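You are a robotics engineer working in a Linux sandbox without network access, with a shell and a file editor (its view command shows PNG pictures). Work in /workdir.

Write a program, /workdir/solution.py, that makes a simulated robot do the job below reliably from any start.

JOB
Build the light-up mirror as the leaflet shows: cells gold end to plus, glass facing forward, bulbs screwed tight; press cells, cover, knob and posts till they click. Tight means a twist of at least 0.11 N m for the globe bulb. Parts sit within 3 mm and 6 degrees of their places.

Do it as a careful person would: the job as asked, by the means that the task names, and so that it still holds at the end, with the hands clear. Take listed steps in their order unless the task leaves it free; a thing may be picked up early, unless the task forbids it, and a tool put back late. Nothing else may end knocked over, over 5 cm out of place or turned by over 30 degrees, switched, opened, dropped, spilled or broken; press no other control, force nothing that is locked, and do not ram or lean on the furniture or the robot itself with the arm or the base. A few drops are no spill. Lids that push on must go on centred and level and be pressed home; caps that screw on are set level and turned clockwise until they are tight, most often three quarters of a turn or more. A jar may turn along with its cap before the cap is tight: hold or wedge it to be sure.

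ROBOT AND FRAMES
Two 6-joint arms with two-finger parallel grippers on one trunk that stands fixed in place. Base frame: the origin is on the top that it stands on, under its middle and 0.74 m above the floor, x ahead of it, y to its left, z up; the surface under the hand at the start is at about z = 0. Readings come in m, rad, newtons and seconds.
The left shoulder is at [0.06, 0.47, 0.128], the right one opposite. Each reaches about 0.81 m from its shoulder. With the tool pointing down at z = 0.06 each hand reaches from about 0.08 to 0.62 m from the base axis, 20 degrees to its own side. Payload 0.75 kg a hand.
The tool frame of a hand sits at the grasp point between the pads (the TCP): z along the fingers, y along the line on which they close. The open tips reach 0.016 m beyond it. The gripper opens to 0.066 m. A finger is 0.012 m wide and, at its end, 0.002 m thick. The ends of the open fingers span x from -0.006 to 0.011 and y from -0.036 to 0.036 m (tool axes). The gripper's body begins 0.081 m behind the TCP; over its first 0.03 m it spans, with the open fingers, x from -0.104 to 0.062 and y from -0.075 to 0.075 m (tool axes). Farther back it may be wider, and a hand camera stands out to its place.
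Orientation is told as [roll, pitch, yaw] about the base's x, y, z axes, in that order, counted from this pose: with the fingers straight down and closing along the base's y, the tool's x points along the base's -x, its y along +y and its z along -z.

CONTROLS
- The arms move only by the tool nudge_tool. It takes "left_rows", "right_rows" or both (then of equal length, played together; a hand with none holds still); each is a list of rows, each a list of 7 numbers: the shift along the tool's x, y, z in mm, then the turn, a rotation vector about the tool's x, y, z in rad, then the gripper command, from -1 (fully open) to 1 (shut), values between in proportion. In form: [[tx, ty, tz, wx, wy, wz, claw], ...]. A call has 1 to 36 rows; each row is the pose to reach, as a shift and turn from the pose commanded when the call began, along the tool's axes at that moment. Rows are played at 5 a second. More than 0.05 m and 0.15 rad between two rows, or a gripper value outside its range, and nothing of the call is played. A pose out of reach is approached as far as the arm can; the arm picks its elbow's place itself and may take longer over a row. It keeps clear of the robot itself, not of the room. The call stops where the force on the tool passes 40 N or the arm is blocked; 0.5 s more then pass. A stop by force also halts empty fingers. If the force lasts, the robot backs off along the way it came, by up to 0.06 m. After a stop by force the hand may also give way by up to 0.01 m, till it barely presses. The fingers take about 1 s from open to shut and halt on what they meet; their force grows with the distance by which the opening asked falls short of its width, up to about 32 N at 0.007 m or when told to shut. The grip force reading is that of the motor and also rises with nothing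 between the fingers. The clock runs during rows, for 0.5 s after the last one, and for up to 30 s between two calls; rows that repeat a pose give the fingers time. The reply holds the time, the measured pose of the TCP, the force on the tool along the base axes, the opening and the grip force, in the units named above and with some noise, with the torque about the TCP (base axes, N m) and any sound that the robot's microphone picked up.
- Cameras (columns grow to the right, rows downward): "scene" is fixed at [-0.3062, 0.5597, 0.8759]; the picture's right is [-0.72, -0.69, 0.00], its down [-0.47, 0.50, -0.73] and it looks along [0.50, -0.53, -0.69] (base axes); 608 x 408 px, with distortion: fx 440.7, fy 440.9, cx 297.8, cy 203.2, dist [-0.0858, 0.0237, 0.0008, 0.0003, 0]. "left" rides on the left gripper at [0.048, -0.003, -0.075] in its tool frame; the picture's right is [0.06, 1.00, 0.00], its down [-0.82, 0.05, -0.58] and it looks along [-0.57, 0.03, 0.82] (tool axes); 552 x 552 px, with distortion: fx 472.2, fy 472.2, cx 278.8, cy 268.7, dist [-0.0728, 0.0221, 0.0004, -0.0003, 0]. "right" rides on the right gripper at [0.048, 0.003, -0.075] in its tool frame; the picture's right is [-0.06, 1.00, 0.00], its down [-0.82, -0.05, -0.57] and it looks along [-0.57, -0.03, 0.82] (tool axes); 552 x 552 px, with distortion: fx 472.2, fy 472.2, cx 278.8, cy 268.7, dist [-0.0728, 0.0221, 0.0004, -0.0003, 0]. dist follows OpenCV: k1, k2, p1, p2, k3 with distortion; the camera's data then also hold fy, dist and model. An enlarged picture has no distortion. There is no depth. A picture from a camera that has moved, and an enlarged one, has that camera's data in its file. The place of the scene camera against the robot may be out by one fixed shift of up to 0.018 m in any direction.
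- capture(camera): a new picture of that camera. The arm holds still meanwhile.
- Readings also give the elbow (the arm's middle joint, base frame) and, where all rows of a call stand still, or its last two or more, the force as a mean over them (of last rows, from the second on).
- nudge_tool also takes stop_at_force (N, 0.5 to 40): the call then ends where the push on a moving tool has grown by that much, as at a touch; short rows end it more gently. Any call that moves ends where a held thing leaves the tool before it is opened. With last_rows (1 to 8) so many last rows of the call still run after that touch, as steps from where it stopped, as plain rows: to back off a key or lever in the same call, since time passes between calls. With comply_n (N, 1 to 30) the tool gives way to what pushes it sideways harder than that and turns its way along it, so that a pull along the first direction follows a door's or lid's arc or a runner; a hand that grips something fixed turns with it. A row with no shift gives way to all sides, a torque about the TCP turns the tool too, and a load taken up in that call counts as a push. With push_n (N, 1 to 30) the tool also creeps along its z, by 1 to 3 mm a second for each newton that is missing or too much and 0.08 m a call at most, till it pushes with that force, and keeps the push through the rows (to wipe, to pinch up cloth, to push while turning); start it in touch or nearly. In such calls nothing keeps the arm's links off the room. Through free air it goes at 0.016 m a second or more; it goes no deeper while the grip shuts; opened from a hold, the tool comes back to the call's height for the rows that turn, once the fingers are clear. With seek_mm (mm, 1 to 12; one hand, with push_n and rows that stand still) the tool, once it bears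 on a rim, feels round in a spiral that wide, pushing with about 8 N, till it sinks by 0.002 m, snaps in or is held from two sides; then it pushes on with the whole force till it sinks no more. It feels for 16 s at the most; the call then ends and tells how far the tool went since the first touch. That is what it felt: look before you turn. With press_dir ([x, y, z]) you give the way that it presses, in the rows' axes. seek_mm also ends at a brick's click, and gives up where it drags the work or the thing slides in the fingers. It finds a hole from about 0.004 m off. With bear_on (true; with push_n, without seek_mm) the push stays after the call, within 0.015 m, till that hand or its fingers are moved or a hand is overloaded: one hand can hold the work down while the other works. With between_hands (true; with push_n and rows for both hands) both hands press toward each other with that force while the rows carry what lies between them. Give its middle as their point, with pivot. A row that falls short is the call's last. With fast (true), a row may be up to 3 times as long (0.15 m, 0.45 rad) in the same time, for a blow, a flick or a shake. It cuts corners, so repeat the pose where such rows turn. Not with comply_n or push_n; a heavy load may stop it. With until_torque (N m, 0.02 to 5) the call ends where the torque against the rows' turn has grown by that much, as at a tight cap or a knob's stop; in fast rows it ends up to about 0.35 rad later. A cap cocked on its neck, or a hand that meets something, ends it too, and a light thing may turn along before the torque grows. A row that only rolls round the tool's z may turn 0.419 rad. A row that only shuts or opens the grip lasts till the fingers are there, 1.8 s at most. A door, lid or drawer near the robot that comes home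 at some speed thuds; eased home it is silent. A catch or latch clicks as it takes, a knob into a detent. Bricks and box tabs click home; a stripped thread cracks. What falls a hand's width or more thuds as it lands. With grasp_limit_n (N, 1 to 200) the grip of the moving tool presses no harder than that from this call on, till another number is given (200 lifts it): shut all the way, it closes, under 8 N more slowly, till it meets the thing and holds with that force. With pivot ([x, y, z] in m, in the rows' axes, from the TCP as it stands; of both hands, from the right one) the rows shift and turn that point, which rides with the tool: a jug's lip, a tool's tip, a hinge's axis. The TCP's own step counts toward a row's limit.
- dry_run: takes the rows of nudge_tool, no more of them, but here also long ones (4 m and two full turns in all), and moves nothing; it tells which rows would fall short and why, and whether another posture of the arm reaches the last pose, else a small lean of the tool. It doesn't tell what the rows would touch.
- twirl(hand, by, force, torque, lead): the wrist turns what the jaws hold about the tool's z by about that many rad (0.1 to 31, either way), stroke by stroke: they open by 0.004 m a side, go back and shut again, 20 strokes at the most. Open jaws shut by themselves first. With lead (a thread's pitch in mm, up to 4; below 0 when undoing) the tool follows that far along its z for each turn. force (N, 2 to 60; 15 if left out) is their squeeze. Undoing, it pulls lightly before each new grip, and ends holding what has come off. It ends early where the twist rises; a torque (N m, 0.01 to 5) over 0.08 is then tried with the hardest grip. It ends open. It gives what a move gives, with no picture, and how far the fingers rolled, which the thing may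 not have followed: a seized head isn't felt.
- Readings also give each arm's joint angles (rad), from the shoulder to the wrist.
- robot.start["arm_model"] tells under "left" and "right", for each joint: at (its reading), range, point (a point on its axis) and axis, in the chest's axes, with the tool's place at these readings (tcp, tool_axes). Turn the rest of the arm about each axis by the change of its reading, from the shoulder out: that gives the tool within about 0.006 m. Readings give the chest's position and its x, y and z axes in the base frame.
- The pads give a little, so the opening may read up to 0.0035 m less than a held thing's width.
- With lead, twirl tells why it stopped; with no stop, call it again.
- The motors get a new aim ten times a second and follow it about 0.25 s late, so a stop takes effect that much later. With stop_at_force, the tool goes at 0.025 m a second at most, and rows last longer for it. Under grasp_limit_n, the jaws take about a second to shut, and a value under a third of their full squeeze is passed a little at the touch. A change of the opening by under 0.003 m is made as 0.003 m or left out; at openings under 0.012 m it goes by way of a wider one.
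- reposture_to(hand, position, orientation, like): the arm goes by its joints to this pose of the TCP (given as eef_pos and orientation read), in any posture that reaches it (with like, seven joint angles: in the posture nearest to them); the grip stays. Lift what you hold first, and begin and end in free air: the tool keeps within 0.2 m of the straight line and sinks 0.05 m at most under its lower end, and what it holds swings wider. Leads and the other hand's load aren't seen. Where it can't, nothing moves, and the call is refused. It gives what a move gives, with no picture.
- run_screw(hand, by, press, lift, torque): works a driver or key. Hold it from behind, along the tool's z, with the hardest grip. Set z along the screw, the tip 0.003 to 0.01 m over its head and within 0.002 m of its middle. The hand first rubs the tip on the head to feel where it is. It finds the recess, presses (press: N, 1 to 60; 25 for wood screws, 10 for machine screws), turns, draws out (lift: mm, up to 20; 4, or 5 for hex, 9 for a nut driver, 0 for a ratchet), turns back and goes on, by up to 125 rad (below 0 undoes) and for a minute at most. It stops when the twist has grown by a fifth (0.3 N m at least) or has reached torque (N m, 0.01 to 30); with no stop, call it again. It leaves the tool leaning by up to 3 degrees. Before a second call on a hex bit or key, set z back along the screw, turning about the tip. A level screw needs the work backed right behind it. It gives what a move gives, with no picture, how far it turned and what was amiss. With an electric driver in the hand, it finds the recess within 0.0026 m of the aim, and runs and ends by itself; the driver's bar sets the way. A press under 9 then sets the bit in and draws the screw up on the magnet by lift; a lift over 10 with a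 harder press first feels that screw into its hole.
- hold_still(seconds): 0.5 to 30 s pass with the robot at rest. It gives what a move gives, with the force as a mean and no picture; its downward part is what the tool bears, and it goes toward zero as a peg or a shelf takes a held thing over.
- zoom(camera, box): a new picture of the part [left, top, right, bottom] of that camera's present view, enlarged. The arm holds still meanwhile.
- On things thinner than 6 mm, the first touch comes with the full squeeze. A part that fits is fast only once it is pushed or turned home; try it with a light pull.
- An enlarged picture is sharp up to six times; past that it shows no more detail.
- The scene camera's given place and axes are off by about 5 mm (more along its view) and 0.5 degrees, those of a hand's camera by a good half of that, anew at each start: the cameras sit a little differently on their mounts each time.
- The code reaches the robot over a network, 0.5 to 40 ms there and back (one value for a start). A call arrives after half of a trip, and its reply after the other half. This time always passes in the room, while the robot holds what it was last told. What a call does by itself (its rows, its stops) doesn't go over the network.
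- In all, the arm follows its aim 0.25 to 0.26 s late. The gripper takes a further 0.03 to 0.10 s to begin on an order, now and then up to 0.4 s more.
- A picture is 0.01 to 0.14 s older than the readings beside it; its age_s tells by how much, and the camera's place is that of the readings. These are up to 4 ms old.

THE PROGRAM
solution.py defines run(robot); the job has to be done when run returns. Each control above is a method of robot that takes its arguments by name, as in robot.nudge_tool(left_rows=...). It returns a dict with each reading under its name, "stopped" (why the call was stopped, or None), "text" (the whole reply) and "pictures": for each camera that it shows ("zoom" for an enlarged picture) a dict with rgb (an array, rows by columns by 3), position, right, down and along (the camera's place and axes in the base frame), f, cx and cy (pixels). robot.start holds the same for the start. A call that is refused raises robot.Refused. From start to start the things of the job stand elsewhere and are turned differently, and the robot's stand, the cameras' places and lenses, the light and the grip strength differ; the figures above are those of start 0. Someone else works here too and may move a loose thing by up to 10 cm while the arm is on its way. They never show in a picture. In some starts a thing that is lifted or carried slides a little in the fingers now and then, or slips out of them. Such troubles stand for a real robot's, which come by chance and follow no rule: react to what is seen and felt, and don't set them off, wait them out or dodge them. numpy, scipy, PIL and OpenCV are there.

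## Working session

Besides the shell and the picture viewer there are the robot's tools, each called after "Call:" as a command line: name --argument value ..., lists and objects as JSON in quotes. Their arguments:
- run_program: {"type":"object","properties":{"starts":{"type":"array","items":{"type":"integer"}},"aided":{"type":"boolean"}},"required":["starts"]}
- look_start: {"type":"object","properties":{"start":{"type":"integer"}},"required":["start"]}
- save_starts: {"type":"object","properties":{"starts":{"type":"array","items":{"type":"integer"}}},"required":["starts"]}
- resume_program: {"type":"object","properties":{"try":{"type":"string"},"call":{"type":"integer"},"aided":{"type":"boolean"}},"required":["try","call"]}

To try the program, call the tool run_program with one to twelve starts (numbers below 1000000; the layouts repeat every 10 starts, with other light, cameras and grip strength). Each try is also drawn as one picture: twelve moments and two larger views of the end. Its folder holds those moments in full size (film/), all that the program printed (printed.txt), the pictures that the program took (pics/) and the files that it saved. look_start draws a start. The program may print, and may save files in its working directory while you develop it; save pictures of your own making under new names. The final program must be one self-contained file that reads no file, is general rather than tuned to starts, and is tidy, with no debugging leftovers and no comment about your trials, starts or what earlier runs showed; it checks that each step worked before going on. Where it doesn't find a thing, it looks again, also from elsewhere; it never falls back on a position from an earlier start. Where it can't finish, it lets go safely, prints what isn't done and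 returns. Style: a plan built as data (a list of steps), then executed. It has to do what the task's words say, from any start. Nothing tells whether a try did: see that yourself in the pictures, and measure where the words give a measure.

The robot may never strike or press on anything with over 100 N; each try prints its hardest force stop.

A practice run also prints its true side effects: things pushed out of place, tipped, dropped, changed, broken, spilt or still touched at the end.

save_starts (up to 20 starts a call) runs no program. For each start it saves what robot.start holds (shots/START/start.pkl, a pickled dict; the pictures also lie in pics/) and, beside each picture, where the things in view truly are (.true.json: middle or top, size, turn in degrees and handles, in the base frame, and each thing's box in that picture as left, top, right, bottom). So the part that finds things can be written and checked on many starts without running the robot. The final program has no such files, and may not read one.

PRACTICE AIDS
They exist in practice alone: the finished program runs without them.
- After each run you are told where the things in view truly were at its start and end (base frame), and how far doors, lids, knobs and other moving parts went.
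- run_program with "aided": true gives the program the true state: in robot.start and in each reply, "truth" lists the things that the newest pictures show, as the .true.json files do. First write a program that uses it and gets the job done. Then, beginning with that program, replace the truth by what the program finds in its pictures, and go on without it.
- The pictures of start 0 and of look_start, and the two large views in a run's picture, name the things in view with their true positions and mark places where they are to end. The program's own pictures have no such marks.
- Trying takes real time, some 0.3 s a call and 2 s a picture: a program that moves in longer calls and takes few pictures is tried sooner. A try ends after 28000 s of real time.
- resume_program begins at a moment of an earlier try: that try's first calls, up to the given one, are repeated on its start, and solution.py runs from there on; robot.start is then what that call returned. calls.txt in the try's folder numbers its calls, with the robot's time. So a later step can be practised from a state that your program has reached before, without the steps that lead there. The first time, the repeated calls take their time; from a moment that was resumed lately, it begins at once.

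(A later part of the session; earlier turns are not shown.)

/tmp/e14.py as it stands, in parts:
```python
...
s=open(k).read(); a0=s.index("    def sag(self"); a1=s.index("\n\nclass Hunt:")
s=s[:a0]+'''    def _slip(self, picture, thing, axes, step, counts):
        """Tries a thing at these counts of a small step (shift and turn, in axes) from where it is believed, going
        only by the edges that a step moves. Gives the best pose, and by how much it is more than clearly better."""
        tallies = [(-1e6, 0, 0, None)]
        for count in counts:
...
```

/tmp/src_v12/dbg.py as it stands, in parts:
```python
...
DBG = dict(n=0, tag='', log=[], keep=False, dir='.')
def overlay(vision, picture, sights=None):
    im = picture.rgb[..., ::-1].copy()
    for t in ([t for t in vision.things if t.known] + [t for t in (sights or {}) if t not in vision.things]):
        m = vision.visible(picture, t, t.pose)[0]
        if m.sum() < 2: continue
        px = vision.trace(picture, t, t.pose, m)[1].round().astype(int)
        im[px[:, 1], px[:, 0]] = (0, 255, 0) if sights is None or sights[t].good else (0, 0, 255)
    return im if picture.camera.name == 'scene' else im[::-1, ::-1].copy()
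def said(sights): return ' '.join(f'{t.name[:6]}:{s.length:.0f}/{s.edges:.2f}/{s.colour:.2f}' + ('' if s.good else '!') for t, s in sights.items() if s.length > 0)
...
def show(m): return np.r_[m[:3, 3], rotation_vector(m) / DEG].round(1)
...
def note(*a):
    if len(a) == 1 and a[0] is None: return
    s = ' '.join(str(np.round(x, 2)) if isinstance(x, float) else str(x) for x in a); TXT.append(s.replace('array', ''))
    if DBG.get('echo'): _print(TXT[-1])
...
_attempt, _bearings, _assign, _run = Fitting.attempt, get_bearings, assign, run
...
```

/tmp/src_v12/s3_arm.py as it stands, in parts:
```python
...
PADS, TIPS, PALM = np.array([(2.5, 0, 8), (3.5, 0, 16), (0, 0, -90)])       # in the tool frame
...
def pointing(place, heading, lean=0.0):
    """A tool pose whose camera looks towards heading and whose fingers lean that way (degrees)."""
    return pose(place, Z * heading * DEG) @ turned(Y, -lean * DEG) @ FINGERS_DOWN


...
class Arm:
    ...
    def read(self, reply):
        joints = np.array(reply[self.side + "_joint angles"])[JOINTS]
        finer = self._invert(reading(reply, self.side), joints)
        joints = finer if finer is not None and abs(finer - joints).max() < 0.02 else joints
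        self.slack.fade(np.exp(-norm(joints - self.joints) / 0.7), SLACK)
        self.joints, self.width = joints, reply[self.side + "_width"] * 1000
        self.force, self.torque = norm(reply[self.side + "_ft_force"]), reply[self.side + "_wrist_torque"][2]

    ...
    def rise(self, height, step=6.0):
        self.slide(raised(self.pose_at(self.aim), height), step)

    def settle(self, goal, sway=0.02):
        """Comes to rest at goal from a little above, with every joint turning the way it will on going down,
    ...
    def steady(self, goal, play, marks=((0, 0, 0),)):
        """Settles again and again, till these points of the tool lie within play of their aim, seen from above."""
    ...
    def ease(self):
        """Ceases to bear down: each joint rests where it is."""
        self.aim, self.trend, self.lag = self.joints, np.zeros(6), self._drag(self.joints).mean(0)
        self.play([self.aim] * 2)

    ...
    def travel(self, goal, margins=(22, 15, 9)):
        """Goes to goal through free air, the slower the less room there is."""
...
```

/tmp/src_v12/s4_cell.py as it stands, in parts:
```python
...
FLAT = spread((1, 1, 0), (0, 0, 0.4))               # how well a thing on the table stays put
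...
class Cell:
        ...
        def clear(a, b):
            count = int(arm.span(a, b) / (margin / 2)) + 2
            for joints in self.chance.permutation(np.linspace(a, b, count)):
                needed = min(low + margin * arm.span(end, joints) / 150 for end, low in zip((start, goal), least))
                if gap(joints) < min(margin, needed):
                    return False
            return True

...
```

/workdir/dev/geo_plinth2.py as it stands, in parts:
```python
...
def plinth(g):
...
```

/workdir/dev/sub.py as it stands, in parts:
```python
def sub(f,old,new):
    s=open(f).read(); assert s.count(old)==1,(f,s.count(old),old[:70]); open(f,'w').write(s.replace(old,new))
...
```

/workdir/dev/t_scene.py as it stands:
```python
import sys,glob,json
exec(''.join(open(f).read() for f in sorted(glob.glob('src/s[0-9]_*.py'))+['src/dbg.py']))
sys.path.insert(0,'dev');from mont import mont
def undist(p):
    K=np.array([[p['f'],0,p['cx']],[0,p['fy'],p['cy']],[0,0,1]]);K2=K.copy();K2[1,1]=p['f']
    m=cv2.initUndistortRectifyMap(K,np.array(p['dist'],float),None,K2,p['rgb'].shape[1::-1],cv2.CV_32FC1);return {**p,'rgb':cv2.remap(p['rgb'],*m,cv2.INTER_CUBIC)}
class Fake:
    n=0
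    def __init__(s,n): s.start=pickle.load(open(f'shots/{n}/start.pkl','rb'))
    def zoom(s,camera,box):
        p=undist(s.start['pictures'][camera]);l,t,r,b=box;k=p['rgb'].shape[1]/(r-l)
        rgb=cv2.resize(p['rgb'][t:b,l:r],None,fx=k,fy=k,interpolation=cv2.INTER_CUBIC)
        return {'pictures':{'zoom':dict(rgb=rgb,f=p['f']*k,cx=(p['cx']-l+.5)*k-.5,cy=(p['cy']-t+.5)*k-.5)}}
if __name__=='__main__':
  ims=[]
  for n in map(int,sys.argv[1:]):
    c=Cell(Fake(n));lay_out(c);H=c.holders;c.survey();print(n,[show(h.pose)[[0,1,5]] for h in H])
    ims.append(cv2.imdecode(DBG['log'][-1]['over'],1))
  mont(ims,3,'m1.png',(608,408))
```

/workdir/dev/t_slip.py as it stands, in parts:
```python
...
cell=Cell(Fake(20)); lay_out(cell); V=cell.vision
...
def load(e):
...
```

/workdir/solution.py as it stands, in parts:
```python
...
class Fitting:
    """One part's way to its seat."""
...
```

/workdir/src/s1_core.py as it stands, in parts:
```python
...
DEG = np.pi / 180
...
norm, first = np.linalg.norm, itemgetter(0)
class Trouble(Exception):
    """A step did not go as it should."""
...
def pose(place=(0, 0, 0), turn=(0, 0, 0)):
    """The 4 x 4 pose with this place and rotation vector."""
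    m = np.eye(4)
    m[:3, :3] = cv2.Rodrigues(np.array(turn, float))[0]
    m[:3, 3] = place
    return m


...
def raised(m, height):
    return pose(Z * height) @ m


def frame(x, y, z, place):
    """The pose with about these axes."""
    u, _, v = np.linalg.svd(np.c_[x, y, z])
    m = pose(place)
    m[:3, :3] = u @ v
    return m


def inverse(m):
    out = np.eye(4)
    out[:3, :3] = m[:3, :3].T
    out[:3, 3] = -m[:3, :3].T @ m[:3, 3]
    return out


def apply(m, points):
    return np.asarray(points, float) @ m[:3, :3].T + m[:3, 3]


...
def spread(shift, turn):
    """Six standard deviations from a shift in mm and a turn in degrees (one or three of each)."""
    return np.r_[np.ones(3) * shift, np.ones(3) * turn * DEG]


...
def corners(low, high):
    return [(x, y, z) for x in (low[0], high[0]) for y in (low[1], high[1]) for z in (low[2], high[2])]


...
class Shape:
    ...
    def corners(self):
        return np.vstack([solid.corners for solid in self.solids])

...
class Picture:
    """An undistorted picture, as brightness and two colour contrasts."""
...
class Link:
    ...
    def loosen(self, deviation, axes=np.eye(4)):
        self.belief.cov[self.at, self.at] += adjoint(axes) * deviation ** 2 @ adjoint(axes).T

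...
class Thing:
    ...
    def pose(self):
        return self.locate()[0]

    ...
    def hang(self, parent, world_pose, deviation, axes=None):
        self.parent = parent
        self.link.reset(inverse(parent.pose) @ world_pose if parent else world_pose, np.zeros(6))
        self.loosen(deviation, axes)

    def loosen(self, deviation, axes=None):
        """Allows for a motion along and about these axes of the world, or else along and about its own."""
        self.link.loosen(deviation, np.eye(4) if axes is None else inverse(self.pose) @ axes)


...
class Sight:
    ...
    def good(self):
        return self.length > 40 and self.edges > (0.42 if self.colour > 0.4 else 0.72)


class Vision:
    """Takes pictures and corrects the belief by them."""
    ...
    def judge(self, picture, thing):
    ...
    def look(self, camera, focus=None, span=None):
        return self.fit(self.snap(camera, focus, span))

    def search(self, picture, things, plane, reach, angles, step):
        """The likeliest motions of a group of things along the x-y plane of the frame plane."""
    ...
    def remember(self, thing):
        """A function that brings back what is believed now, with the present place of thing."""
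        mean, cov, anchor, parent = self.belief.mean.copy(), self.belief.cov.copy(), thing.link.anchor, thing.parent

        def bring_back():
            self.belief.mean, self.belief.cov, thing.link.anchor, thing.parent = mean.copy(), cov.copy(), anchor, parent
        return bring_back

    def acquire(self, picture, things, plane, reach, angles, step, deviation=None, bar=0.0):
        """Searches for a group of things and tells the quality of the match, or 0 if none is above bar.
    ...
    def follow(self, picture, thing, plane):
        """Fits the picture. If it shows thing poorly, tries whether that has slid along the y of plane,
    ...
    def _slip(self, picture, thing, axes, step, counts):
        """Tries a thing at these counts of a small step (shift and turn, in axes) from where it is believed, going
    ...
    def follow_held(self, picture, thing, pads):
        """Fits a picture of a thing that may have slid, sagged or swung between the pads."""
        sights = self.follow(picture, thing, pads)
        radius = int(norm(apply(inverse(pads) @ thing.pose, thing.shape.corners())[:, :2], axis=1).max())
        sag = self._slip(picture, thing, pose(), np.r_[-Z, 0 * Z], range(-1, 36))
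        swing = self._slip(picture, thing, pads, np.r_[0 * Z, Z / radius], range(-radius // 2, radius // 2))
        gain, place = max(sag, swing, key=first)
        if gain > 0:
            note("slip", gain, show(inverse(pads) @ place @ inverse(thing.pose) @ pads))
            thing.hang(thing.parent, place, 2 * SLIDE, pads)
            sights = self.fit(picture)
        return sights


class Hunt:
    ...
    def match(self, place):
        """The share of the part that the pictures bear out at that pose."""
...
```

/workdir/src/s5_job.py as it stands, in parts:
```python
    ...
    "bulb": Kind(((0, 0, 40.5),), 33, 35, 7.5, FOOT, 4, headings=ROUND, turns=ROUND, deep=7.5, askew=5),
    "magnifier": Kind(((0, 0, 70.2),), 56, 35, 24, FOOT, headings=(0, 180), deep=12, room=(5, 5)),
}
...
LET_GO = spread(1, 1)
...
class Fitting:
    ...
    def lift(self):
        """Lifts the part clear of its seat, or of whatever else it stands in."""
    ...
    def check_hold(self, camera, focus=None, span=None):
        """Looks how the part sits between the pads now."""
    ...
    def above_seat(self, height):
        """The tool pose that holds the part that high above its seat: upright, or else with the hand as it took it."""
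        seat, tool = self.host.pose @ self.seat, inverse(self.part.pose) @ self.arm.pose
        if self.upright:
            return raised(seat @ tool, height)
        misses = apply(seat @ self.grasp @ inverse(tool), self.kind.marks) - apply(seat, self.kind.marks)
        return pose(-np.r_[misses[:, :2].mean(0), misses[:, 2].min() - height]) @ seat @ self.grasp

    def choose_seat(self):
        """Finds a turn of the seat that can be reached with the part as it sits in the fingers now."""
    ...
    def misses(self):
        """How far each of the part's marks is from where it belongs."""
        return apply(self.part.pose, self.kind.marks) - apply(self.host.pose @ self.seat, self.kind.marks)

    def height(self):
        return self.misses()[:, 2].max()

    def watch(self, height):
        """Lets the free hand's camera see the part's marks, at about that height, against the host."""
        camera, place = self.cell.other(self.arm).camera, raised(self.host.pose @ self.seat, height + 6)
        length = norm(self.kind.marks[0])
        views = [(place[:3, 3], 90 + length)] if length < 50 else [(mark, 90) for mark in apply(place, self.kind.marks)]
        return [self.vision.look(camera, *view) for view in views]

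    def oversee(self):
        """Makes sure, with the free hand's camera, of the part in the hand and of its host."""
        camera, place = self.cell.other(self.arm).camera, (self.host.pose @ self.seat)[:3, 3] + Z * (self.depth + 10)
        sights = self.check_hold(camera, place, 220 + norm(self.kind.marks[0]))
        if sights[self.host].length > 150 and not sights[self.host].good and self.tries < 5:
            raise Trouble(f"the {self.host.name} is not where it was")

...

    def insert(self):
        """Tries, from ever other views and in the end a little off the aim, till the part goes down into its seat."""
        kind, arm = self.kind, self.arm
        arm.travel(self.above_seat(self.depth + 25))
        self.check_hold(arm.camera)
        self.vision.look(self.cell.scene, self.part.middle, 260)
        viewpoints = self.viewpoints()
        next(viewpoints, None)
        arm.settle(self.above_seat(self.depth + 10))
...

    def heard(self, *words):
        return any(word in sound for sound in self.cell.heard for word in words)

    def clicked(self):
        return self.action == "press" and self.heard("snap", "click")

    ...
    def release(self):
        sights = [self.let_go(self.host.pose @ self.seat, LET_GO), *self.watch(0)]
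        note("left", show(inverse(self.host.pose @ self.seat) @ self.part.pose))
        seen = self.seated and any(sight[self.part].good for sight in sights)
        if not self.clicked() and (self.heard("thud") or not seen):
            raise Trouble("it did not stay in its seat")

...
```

```bash
cd /workdir && cat > dev/t_conf2.py <<'E'
exec(open("dev/t_slip.py").read().split("\nif __name__")[0])
import glob,re,collections
print=_print
S=collections.defaultdict(list)
for d in sorted(sum([glob.glob(f'runs/{a}*') for a in sys.argv[1:]],[])):
    L={e['n']:e for e in pickle.load(open(d+'/log.pkl','rb'))}; pics=[];idx=None
    for l in open(d+'/dbg.txt'):
        if l.startswith('=='): name=l.split()[2]; pics=[]; idx=None
        m=re.match(r'  #(\d+) ',l)
        if m and int(m.group(1)) in L:
            e=L[int(m.group(1))]
            for i,t in enumerate(e['things']):
                if t[3] in('left','right'): idx=i
            if not e['what']: pics.append(e)
            continue
        w=l.split()[0] if l.split() else ''
        if w in('hover','left') and idx is not None and name in('cell','post','bulb','knob','cover'):
            out=[]
            for e in pics:
                _,pic=load(e); t=next(t for t in cell.things if t.known and t.link.anchor is e['things'][idx][1]); s=V.judge(pic,t); out.append((s.edges,s.length,e['things'][idx][2],d[5:],e['n']))
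            S[w,name].append(out)
        if w in('hover','lowered','left','steady','down','press','held'): pics=[]
for (w,name),R in sorted(S.items()):
    if w=='hover': print(w,name,len(R),'belied',[(round(x[0],2),int(x[1]),x[3],x[4]) for o in R for x in o if x[1]>100 and not x[2]],np.percentile([x[0] for o in R for x in o if x[1]>100],[0,5,50]).round(2))
    else: b=sorted(max([(round(float(x[0]),2),x[3],x[4]) for x in o if x[1]>40],default=(-1,'',0)) for o in R); print(w,name,len(R),b[:5])
E
export OMP_NUM_THREADS=1 OPENBLAS_NUM_THREADS=1; (timeout 570 python dev/t_conf2.py 031 > /tmp/sagA.txt 2>&1 &  timeout 570 python dev/t_conf2.py 032 > /tmp/sagB.txt 2>&1; wait); cat /tmp/sagA.txt /tmp/sagB.txt; cat runs/041_start116/pics/1130_zoom.json | head -c 700
```

```text
hover bulb 38 belied [] [0.88 0.92 0.97]
hover cell 20 belied [] [0.88 0.89 0.97]
hover cover 10 belied [(np.float64(0.61), 2637, '031_start68', 55)] [0.61 0.62 0.72]
hover knob 10 belied [] [0.83 0.85 0.97]
hover post 20 belied [] [0.95 0.96 0.99]
left bulb 37 [(0.86, '031_start64', 191), (0.9, '031_start61', 160), (0.93, '031_start64', 175), (0.94, '031_start60', 148), (0.94, '031_start63', 133)]
left cell 20 [(0.86, '031_start65', 29), (0.88, '031_start64', 33), (0.89, '031_start66', 28), (0.89, '031_start69', 31), (0.9, '031_start60', 29)]
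left cover 10 [(0.91, '031_start69', 54), (0.94, '031_start64', 57), (0.95, '031_start63', 47), (0.95, '031_start65', 53), (0.96, '031_start60', 53)]
left knob 10 [(0.89, '031_start66', 67), (0.94, '031_start62', 67), (0.96, '031_start60', 67), (0.96, '031_start64', 71), (0.96, '031_start65', 67)]
left post 20 [(0.98, '031_start63', 74), (0.98, '031_start65', 92), (0.98, '031_start66', 79), (0.98, '031_start69', 94), (0.99, '031_start60', 79)]
hover bulb 48 belied [] [0.66 0.86 0.96]
hover cell 24 belied [] [0.81 0.88 0.97]
hover cover 12 belied [] [0.56 0.58 0.8 ]
hover knob 12 belied [] [0.91 0.93 0.98]
hover post 24 belied [] [0.94 0.94 0.99]
left bulb 48 [(0.88, '032_start71', 138), (0.9, '032_start70', 188), (0.91, '032_start74', 140), (0.92, '032_start78', 157), (0.93, '032_start70', 155)]
left cell 24 [(0.78, '032_start70', 31), (0.87, '032_start72', 40), (0.88, '032_start70', 42), (0.89, '032_start73', 27), (0.89, '032_start76', 27)]
left cover 12 [(0.93, '032_start73', 43), (0.94, '032_start71', 51), (0.94, '032_start72', 53), (0.95, '032_start74', 51), (0.96, '032_start79', 55)]
left knob 12 [(0.9, '032_start75', 67), (0.92, '032_start73', 71), (0.94, '032_start80', 72), (0.95, '032_start76', 74), (0.96, '032_start74', 65)]
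left post 24 [(0.98, '032_start72', 80), (0.98, '032_start76', 87), (0.98, '032_start81', 81), (0.99, '032_start70', 96), (0.99, '032_start71', 76)]
{"position": [0.1531, -0.3479, 0.1318], "right": [-0.9995, -0.0295, -0.0139], "down": [-0.0229, 0.3303, 0.9435], "along": [-0.0233, 0.9434, -0.3308], "f": 1675.1, "cx": 239.2, "cy": 533.0, "age_s": 0.04}
```

```bash
cd /workdir && cat > /tmp/t116.py <<'E'
exec(open("dev/t_slip.py").read().split("\nif __name__")[0])
import json,glob,re
Vision.fit,Vision.acquire=_fit,_acq; print=_print
run='041_start116'
fs=[f for _,f in sorted([(int(re.search(r'pics/(\d+)_',f).group(1)),f) for f in glob.glob(f'runs/{run}/pics/*zoom.png')])]
F=dict(zip([int(l.split()[0]) for l in open(f'runs/{run}/calls.txt') if l.split()[3]=='zoom'],fs))
fit=_assign(cell); plinth=cell.holders[0]; plinth.hang(None,pose((176,-1,0)),spread(0,0)); plinth.known=True
for f in fit: f.part.hang(f.host,f.host.pose@f.seat,spread(0.2,0.2)); f.part.known=True
mag=fit[-1].part; seat=mag.pose; ims=[]
for a in cell.arms: a.fixed=pose((0,0,900))
for n,lift in((1063,0),(1064,0),(1040,24),(1044,34),(1047,34),(1050,27)):
    cell.belief.mean[:]=0; cell.belief.cov[:]=0
    J=json.load(open(F[n][:-3]+'json')); J['rgb']=cv2.imread(F[n])[...,::-1].copy(); cam=cell.arms[0 if n==1063 else 1].camera
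    cam.hang(None,frame(J['right'],J['down'],J['along'],np.array(J['position'])*1000),spread(6,3)); pic=Picture(cam,J); mag.known=False
    if n in(1063,1040,1044): V.acquire(pic,[plinth]+[f.part for f in fit[2:8]],plinth.pose,50,np.arange(-9,10,3)*DEG,3); s=V.fit(pic); corr=cam.pose@inverse(cam.link.anchor)
    else: cam.hang(None,corr@cam.pose,spread(1,0.3)) if n!=1064 else cam.hang(None,corrR@cam.pose,spread(1,.3)) if 'corrR' in dir() else 0; s=V.fit(pic)
    if n==1044: corrR=corr
    mag.known=True; mag.hang(plinth,raised(seat,lift),LET_GO)
    if lift:
        arm=cell.arms[0]; arm.width=51; arm.fixed=mag.pose@pointing((0,0,70.2),0,18)@pose(Z*12-PADS); undo=V.remember(mag)
        s=V.follow(pic,mag,arm.pads); print(n,'follow',said(s),show(inverse(seat)@mag.pose)); undo()
        s=V.follow_held(pic,mag,arm.pads) if n in(1040,1044) else V.fit(pic)
    else: s=V.fit(pic)
    print(n,said(s),show(inverse(seat)@mag.pose)); ims.append(cv2.resize(overlay(V,pic,s),(500,500)))
cv2.imwrite('m1.png',np.vstack([np.hstack(ims[:3]),np.hstack(ims[3:])]))
E
sed -i 's/for n,lift in((1063,0),(1064,0),(1040,24),(1044,34),(1047,34),(1050,27)):/for n,lift in((1040,24),(1044,34),(1047,34),(1050,27),(1064,0),(1063,0)):/' /tmp/t116.py; export OMP_NUM_THREADS=1; python /tmp/t116.py
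```

```text
1040 follow plinth:1443/0.19/0.78! cover:671/0.35/0.14! knob:289/0.30/0.13! post:1220/0.26/1.00! post:363/0.36/1.00! mirror:183/0.38/1.00! rail:61/0.36/1.00! magnif:726/0.13/1.00! [ 0.  0. 24.  0.  0.  0.]
1040 plinth:1443/0.19/0.78! cover:671/0.35/0.14! knob:289/0.30/0.13! post:1220/0.26/1.00! post:363/0.36/1.00! mirror:183/0.38/1.00! rail:61/0.36/1.00! magnif:726/0.13/1.00! [ 0.  0. 24.  0.  0.  0.]
1044 follow plinth:1315/0.19/0.59! cover:384/0.16/0.31! knob:227/0.21/0.38! post:1505/0.25/1.00! post:479/0.26/1.00! mirror:94/0.14/1.00! magnif:363/0.46/1.00 [ 0.   0.  34.  -0.  -0.1  0.1]
1044 plinth:1315/0.19/0.59! cover:384/0.16/0.31! knob:227/0.21/0.38! post:1505/0.25/1.00! post:479/0.26/1.00! mirror:94/0.14/1.00! magnif:363/0.46/1.00 [ 0.   0.  34.  -0.  -0.1  0.1]
1047 follow plinth:1886/0.24/0.42! cover:943/0.17/0.27! knob:537/0.20/0.37! magnif:978/0.63/1.00 [ -0.9  -0.   22.7  -0.  -12.6   0.5]
1047 plinth:1886/0.24/0.42! cover:943/0.17/0.27! knob:537/0.20/0.37! magnif:725/0.37/1.00! [ 0.  0. 34.  0.  0.  0.]
1050 follow plinth:1603/0.26/0.50! cover:425/0.12/1.00! knob:561/0.19/0.36! magnif:761/0.64/1.00 [-38.4  -0.   20.   -0.   20.3  -0. ]
1050 plinth:1603/0.26/0.50! cover:425/0.12/1.00! knob:561/0.19/0.36! magnif:840/0.28/1.00! [ 0.  0. 27.  0.  0.  0.]
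1064 plinth:1204/0.26/0.56! magnif:322/0.54/1.00 [ 0.4 -0.1 -0.   0.   0.2 -0.1]
1063 plinth:691/0.41/0.62! cover:350/0.01/1.00! knob:261/0.07/0.20! post:35/0.00/1.00! magnif:438/0.14/0.07! [0. 0. 0. 0. 0. 0.]
```

View /workdir/m1.png

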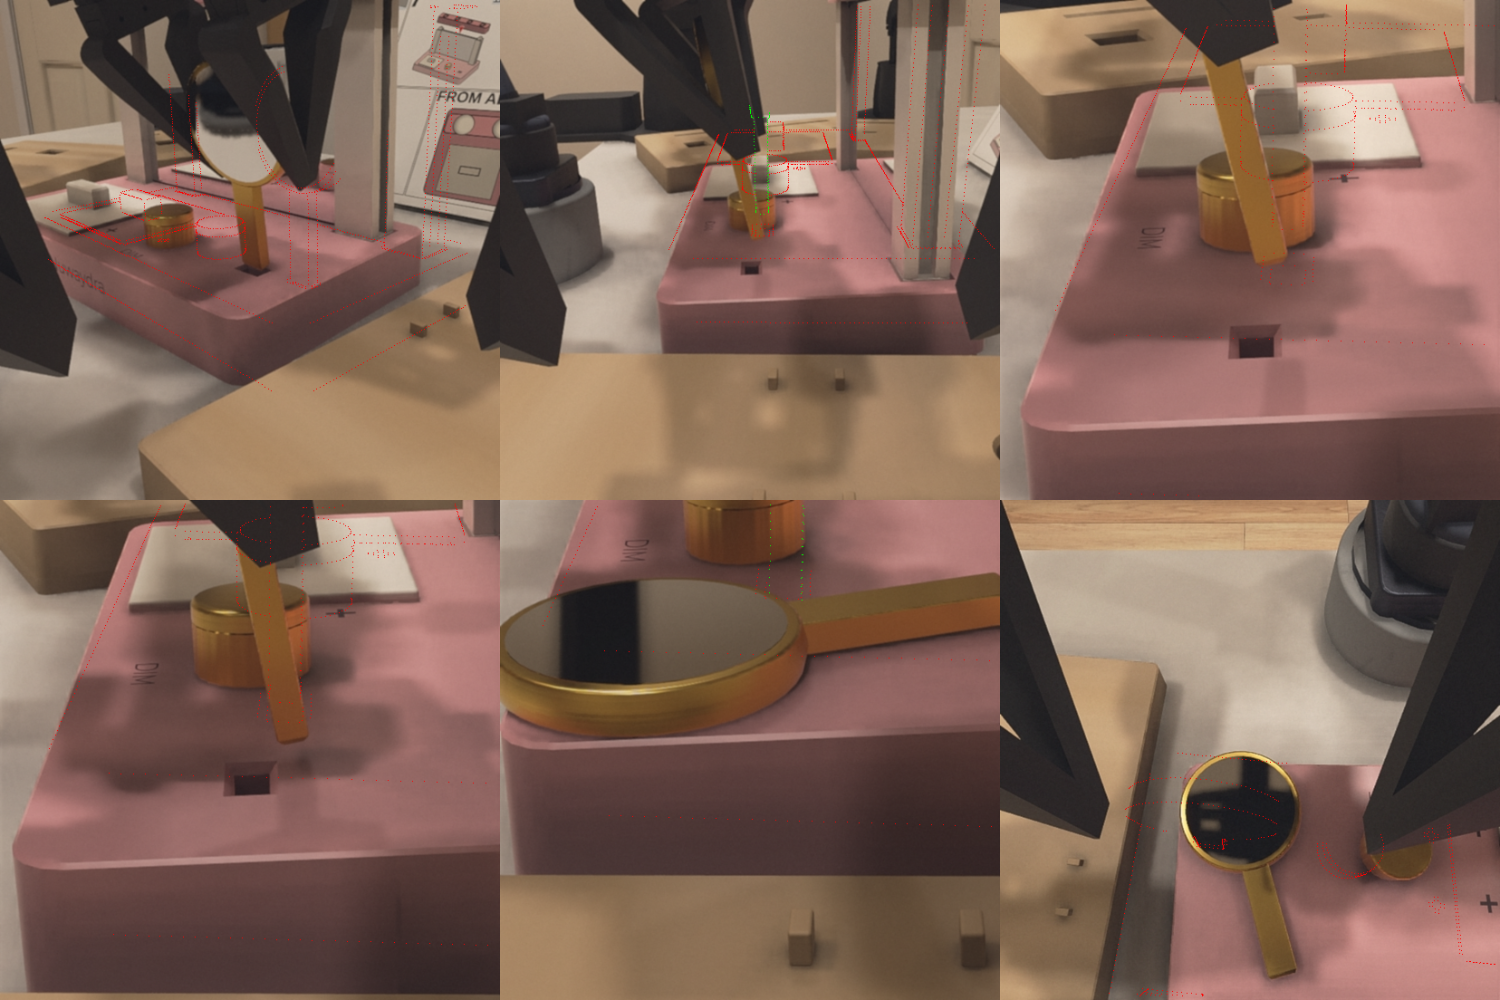

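```bash
cd /workdir && cat > /tmp/e15.py <<'E'
import sys; sys.path.insert(0,'dev')
from sub import *
sub(k,'''        radius = int(norm(apply(inverse(pads) @ thing.pose, thing.shape.corners())[:, :2], axis=1).max())
        sag = self._slip(picture, thing, pose(), np.r_[-Z, 0 * Z], range(-1, 36))
        swing = self._slip(picture, thing, pads, np.r_[0 * Z, Z / radius], range(-radius // 2, radius // 2))
        gain, place = max(sag, swing, key=first)
''','''        slips = [self._slip(picture, thing, pose(), np.r_[-Z, 0 * Z], range(-1, 36))]
        if not sights[thing].sure:
            radius = int(norm(apply(inverse(pads) @ thing.pose, thing.shape.corners())[:, :2], axis=1).max())
            slips.append(self._slip(picture, thing, pads, np.r_[0 * Z, Z / radius], range(-radius // 2, radius // 2)))
        gain, place = max(slips, key=first)
''')
sub(k,'''        return self.length > 40 and self.edges > (0.42 if self.colour > 0.4 else 0.72)
''','''        return self.sure or (self.length > 40 and self.edges > 0.42 and self.colour > 0.4)

    @property
    def sure(self):
        return self.length > 40 and self.edges > 0.72

    @property
    def doubtful(self):
        return self.length > 100 and self.edges < 0.6
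''')
s=open(j).read(); a0=s.index("    def insert(self):"); a1=s.index("    def heard(self")
s=s[:a0]+'''    def hover(self, offset):
        """Holds the part just above its seat, shifted by offset. Tells whether the pictures bear that out."""
        for _ in range(3):
            if not self.choose_seat():
                raise Trouble("it sits askew in the fingers")
            marks = apply(inverse(self.arm.pose) @ self.part.pose, self.kind.marks)
            self.arm.steady(pose(offset) @ self.above_seat(self.depth + 3), self.kind.play, marks)
            self.part.loosen(spread(0.2, 0.15), self.arm.pads)
            doubtful = any(sights[self.part].doubtful for sights in self.watch(self.depth))
            note("hover", self.misses().ravel(), "DOUBT" * doubtful)
            if doubtful:
                self.oversee()
            elif norm((self.misses() - offset)[:, :2], axis=1).max() < self.kind.play + 0.3:
                break
        return not doubtful

    def insert(self):
        """Tries, from ever other views and in the end a little off the aim, till the part goes down into its seat."""
        arm = self.arm
        arm.travel(self.above_seat(self.depth + 25))
        self.check_hold(arm.camera)
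        self.vision.look(self.cell.scene, self.part.middle, 260)
        viewpoints = self.viewpoints()
        next(viewpoints, None)
        arm.settle(self.above_seat(self.depth + 10))
        self.cell.heard.clear()
        for attempt in range(10):
            next(viewpoints, None)
            offset = 0.3 * max(0, attempt - 3) * np.array([np.cos(2.4 * attempt), np.sin(2.4 * attempt), 0])
            if not self.hover(offset) and attempt < 3:
                continue
            freely = self.descend()
            self.host.loosen(FLAT * (self.host is not self.cell.table))
            if self.clicked():
                return
            self.oversee()
            note("lowered", self.misses().ravel())
            if self.height() < max(self.kind.shy + 2.5 * freely, self.depth / 10):
                return
            self.lift()
        raise Trouble("it would not go in")

    def descend(self):
        """Lowers the part bit by bit, till it is at its seat, is held up or begins to buckle aside.
        Tells whether it went freely."""
        start = self.misses()
        while (height := self.misses()[:, 2].mean()) > 0.8 and not self.clicked():
            inside, bearing = height < self.depth - 8, self.arm.bearing()
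            if bearing > (11 if inside else 7) or (bearing > 2 and abs(self.misses() - start)[:, :2].max() > 3.5):
                break
            self.arm.rise(-min(height + 1, 14 if inside and bearing < 4 else 6), 3.5)
            note("  down", self.misses().ravel(), self.arm.bearing(), self.cell.heard)
        freely = self.arm.bearing() < 4
        self.arm.ease()
        return freely

'''+s[a1:]
open(j,'w').write(s)
sub(j,"any(sight[self.part].good for sight in sights)","any(sight[self.part].sure for sight in sights)")
sub(j,"deep=12, room=(5, 5)),","deep=12, room=(5, 5), askew=5),")
E
python /tmp/e15.py; grep -n "choose_seat\|askew" src/s5_job.py
```

```text
19:    askew: float = 90.0     # by how many degrees it may lean as it is put in
36:    "bulb": Kind(((0, 0, 40.5),), 33, 35, 7.5, FOOT, 4, headings=ROUND, turns=ROUND, deep=7.5, askew=5),
37:    "magnifier": Kind(((0, 0, 70.2),), 56, 35, 24, FOOT, headings=(0, 180), deep=12, room=(5, 5), askew=5),
131:        self.depth, self.turns, self.askew = self.kind.depth, self.kind.turns, self.kind.askew
176:        if self.held and not self.choose_seat():
228:        back.turns, back.askew = (0,), 90
229:        back.choose_seat()
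420:    def choose_seat(self):
423:        may_lean = (self.grasp @ inverse(self.arm.pose) @ self.part.pose)[2, 2] > np.cos(self.askew * DEG)
466:            if not self.choose_seat():
467:                raise Trouble("it sits askew in the fingers")
```

```bash
cd /workdir && cat > src/miss.py <<'E'


def only(robot): return (4, 5, 6, 7, 16)
_hover, _descend = Fitting.hover, Fitting.descend
def hover_(self, offset):
    DBG['hard'] = False
    if self in DBG['fittings'] and self.tries == 1:
        k = DBG['fittings'].index(self); self.n = getattr(self, 'n', 0) + 1
        g = np.random.default_rng([k, self.n, int(abs(self.cell.robot.start['pictures']['scene']['position'][0]) * 1e4)])
        if self.n <= (2 if k == 16 else 1):
            a = g.uniform(0, 7) if k != 16 or self.n == 1 else g.choice([0, 0, np.pi])
            offset = g.uniform(2.5, 3.5) * np.array([np.cos(a), np.sin(a), 0]); DBG['hard'] = k == 16 and self.n == 2
            note("INDUCED", offset, DBG['hard'])
    return _hover(self, offset)
def descend_(self):
    if not DBG.get('hard'): return _descend(self)
    for _ in range(5):
        if self.arm.bearing() > 11 or self.height() < 12 or abs(self.misses()[0, 0]) > 12: break
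        self.arm.rise(-6, 3.5); note("  down", self.misses().ravel(), self.arm.bearing(), self.cell.heard)
    self.arm.ease(); return False
Fitting.hover, Fitting.descend = hover_, descend_
E
sh build.sh src/dbg.py src/miss.py && python -c "import ast;ast.parse(open('solution.py').read())"; export OMP_NUM_THREADS=1; sh build.sh src/dbg.py; timeout 400 python dev/t_fake.py 1 12 2>&1 | tail -5; sh build.sh src/dbg.py src/miss.py
```

```text
EXC 0cell AttributeError("'NoneType' object has no attribute 'camera'")
real 2 pics 0
12 82.4 ['right 0/0']
```

```bash
cd /workdir && cat dev/t_fake.py
```

```text
# kinematic dry run without pictures: checks reach, routes and grasps
exec(open('dev/t_scene.py').read().split("if __name__")[0])
import json
class Ideal(Fake):
    def __init__(s,n): super().__init__(n);s.state={k:v for k,v in s.start.items()};s.state.update(stopped=None,text='',left_wrist_torque=[0,0,.4],right_wrist_torque=[0,0,.4]);s.cmd={};s.rows=0
    def _set(s,side,m):
        a=[a for a in s.cell.arms if a.side==side][0];q=a._invert(m,a.joints if a.command is None else a.aim);assert q is not None
        s.cmd[side]=m;q=q-a.lag;m=a._chain(q)[0];r=(m@FINGERS_DOWN)[:3,:3]
        s.state[side+'_eef_pos']=m[:3,3]/1000;s.state[side+'_orientation']=[np.arctan2(r[2,1],r[2,2]),-np.arcsin(r[2,0]),np.arctan2(r[1,0],r[0,0])];s.state[side+'_joint angles']=np.insert(q,2,0)
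    def reposture_to(s,hand,position,orientation,like): s._set(hand,reading({hand+'_eef_pos':position,hand+'_orientation':orientation},hand));return dict(s.state)
    Refused=ValueError
    def hold_still(s,**k): return dict(s.state)
    def twirl(s,**k): return dict(s.state,stopped='tight')
    def nudge_tool(s,**k):
        for side in('left','right'):
            if side+'_rows' in k:
                r=k[side+'_rows'][-1];s.rows+=len(k[side+'_rows'])+2.5;s.state['clock']=s.rows/5
                if side in s.cmd: s._set(side,s.cmd[side]@pose(r[:3],r[3:6]))
                s.state[side+'_width']=max((1-r[6])*.033,s.hold if r[6]==1 else 0)
        return dict(s.state,stopped='torque' if 'until_torque' in k else None)
def only(robot): return range(17)
Cell.calibrate=lambda s,a:None
Vision.snap=lambda s,*a,**k:None
Vision.balance=lambda *a:None
Vision.fit=lambda s,*a,**k:defaultdict(lambda:Sight(100,1,1))
def acq(s,p,things,*a,**k):
    if not things[0].known:
        t=json.load(open(f'shots/{N}/pics/000_scene.true.json'));t=t if isinstance(t,list) else t['things'];nm={'bulb tray':'bulb holder','frame tray':'frame holder'}.get(things[0].name)
        x=[x for x in t if x['name']==nm]
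        things[0].hang(None,pose((x[0]['centre'][0]*1000,x[0]['centre'][1]*1000,0),Z*(x[0]['yaw']+90)*DEG) if x else pose((176,0,0)),FLAT)
    for t in things: t.known=True
    return True
Vision.acquire=acq
Arm.bear_down=lambda s,*a:s.cell.heard.append("snap") if s.opening<1 and not s.cell.contents(s) or np.random.rand()<.5 else None
Vision.follow=lambda s,*a,**k:defaultdict(lambda:Sight(100,1,1))
_ci=Cell.__init__
def ci(s,robot):
    _ci(s,robot);robot.robot.cell=s
    for a in s.arms: s.belief.mean[a.offsets.at]=np.random.default_rng(N+len(a.side)).normal(0,1,6)*np.array([1,1,1,3,3,3])*DEG*ERR
Cell.__init__=ci
_fi=Fitting.attempt
def fi(s): s.cell.robot.robot.hold=s.kind.width/1000;_fi(s)
Fitting.attempt=fi
DBG['dir']='/tmp';ERR=float(sys.argv[1])
for N in map(int,sys.argv[2:]):
    TXT.clear();r=Ideal(N);r.hold=0;run(r);_print(N,r.state['clock'],[' '.join(l.split()[1:3]) for l in TXT if l.startswith(('grasp','narrow'))])
```

```bash
cd /workdir && sed -i 's/^Vision.follow=lambda/Vision.follow=Vision.follow_held=lambda/' dev/t_fake.py; export OMP_NUM_THREADS=1 OPENBLAS_NUM_THREADS=1; sh build.sh src/dbg.py; (timeout 400 python dev/t_fake.py 1 12 13 15 > /tmp/a.txt 2>&1 & timeout 400 python dev/t_fake.py 1 16 17 19 > /tmp/b.txt 2>&1; wait); cat /tmp/a.txt /tmp/b.txt | cut -c1-300; sh build.sh src/dbg.py src/miss.py
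```

```text
the mirror is built
real 24 pics 0
12 920.6 ['right 0/0', 'right 0/0', 'right 0/0', 'right 15/15', 'left 18/18', 'left 0/0', 'left 10/10', 'left 0/0', 'right 26/26', 'right 10/10', 'right 0/0', 'right 0/0', 'left 15/15']
the mirror is built
real 23 pics 0
13 859.1 ['right 0/0', 'right 0/0', 'right 0/0', 'right 0/0', 'left 18/18', 'left 0/0', 'left 10/10', 'left 0/0', 'right 26/26', 'right 10/10', 'right 0/0', 'right 0/0', 'left 15/15', 'way 15']
the mirror is built
real 22 pics 0
15 890.1 ['right 0/0', 'right 0/0', 'right 0/0', 'right 0/0', 'left 18/18', 'left 0/0', 'left 10/10', 'left 0/0', 'right 26/26', 'right 10/10', 'right 0/0', 'right 0/0', 'left 15/15']
the mirror is built
real 23 pics 0
16 932.3 ['right 0/0', 'right 0/0', 'right 0/0', 'right 0/0', 'left 18/18', 'left 0/0', 'left 10/10', 'left 0/0', 'right 26/26', 'right 10/10', 'right 0/0', 'right 0/0', 'left 15/15']
the mirror is built
real 26 pics 0
17 910.5 ['right 0/0', 'right 0/0', 'right 0/0', 'right 0/0', 'left 18/18', 'left 0/0', 'left 10/10', 'left 0/0', 'way 9', 'right 26/26', 'right 10/10', 'right 0/0', 'right 0/0', 'left 15/15', 'way 15']
the mirror is built
real 24 pics 0
19 906.1 ['right 0/0', 'right 0/0', 'right 0/0', 'right 15/15', 'left 18/18', 'left 0/0', 'left 10/10', 'left 0/0', 'right 26/26', 'right 10/10', 'right 0/0', 'right 0/0', 'left 15/15', 'way 15']
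```

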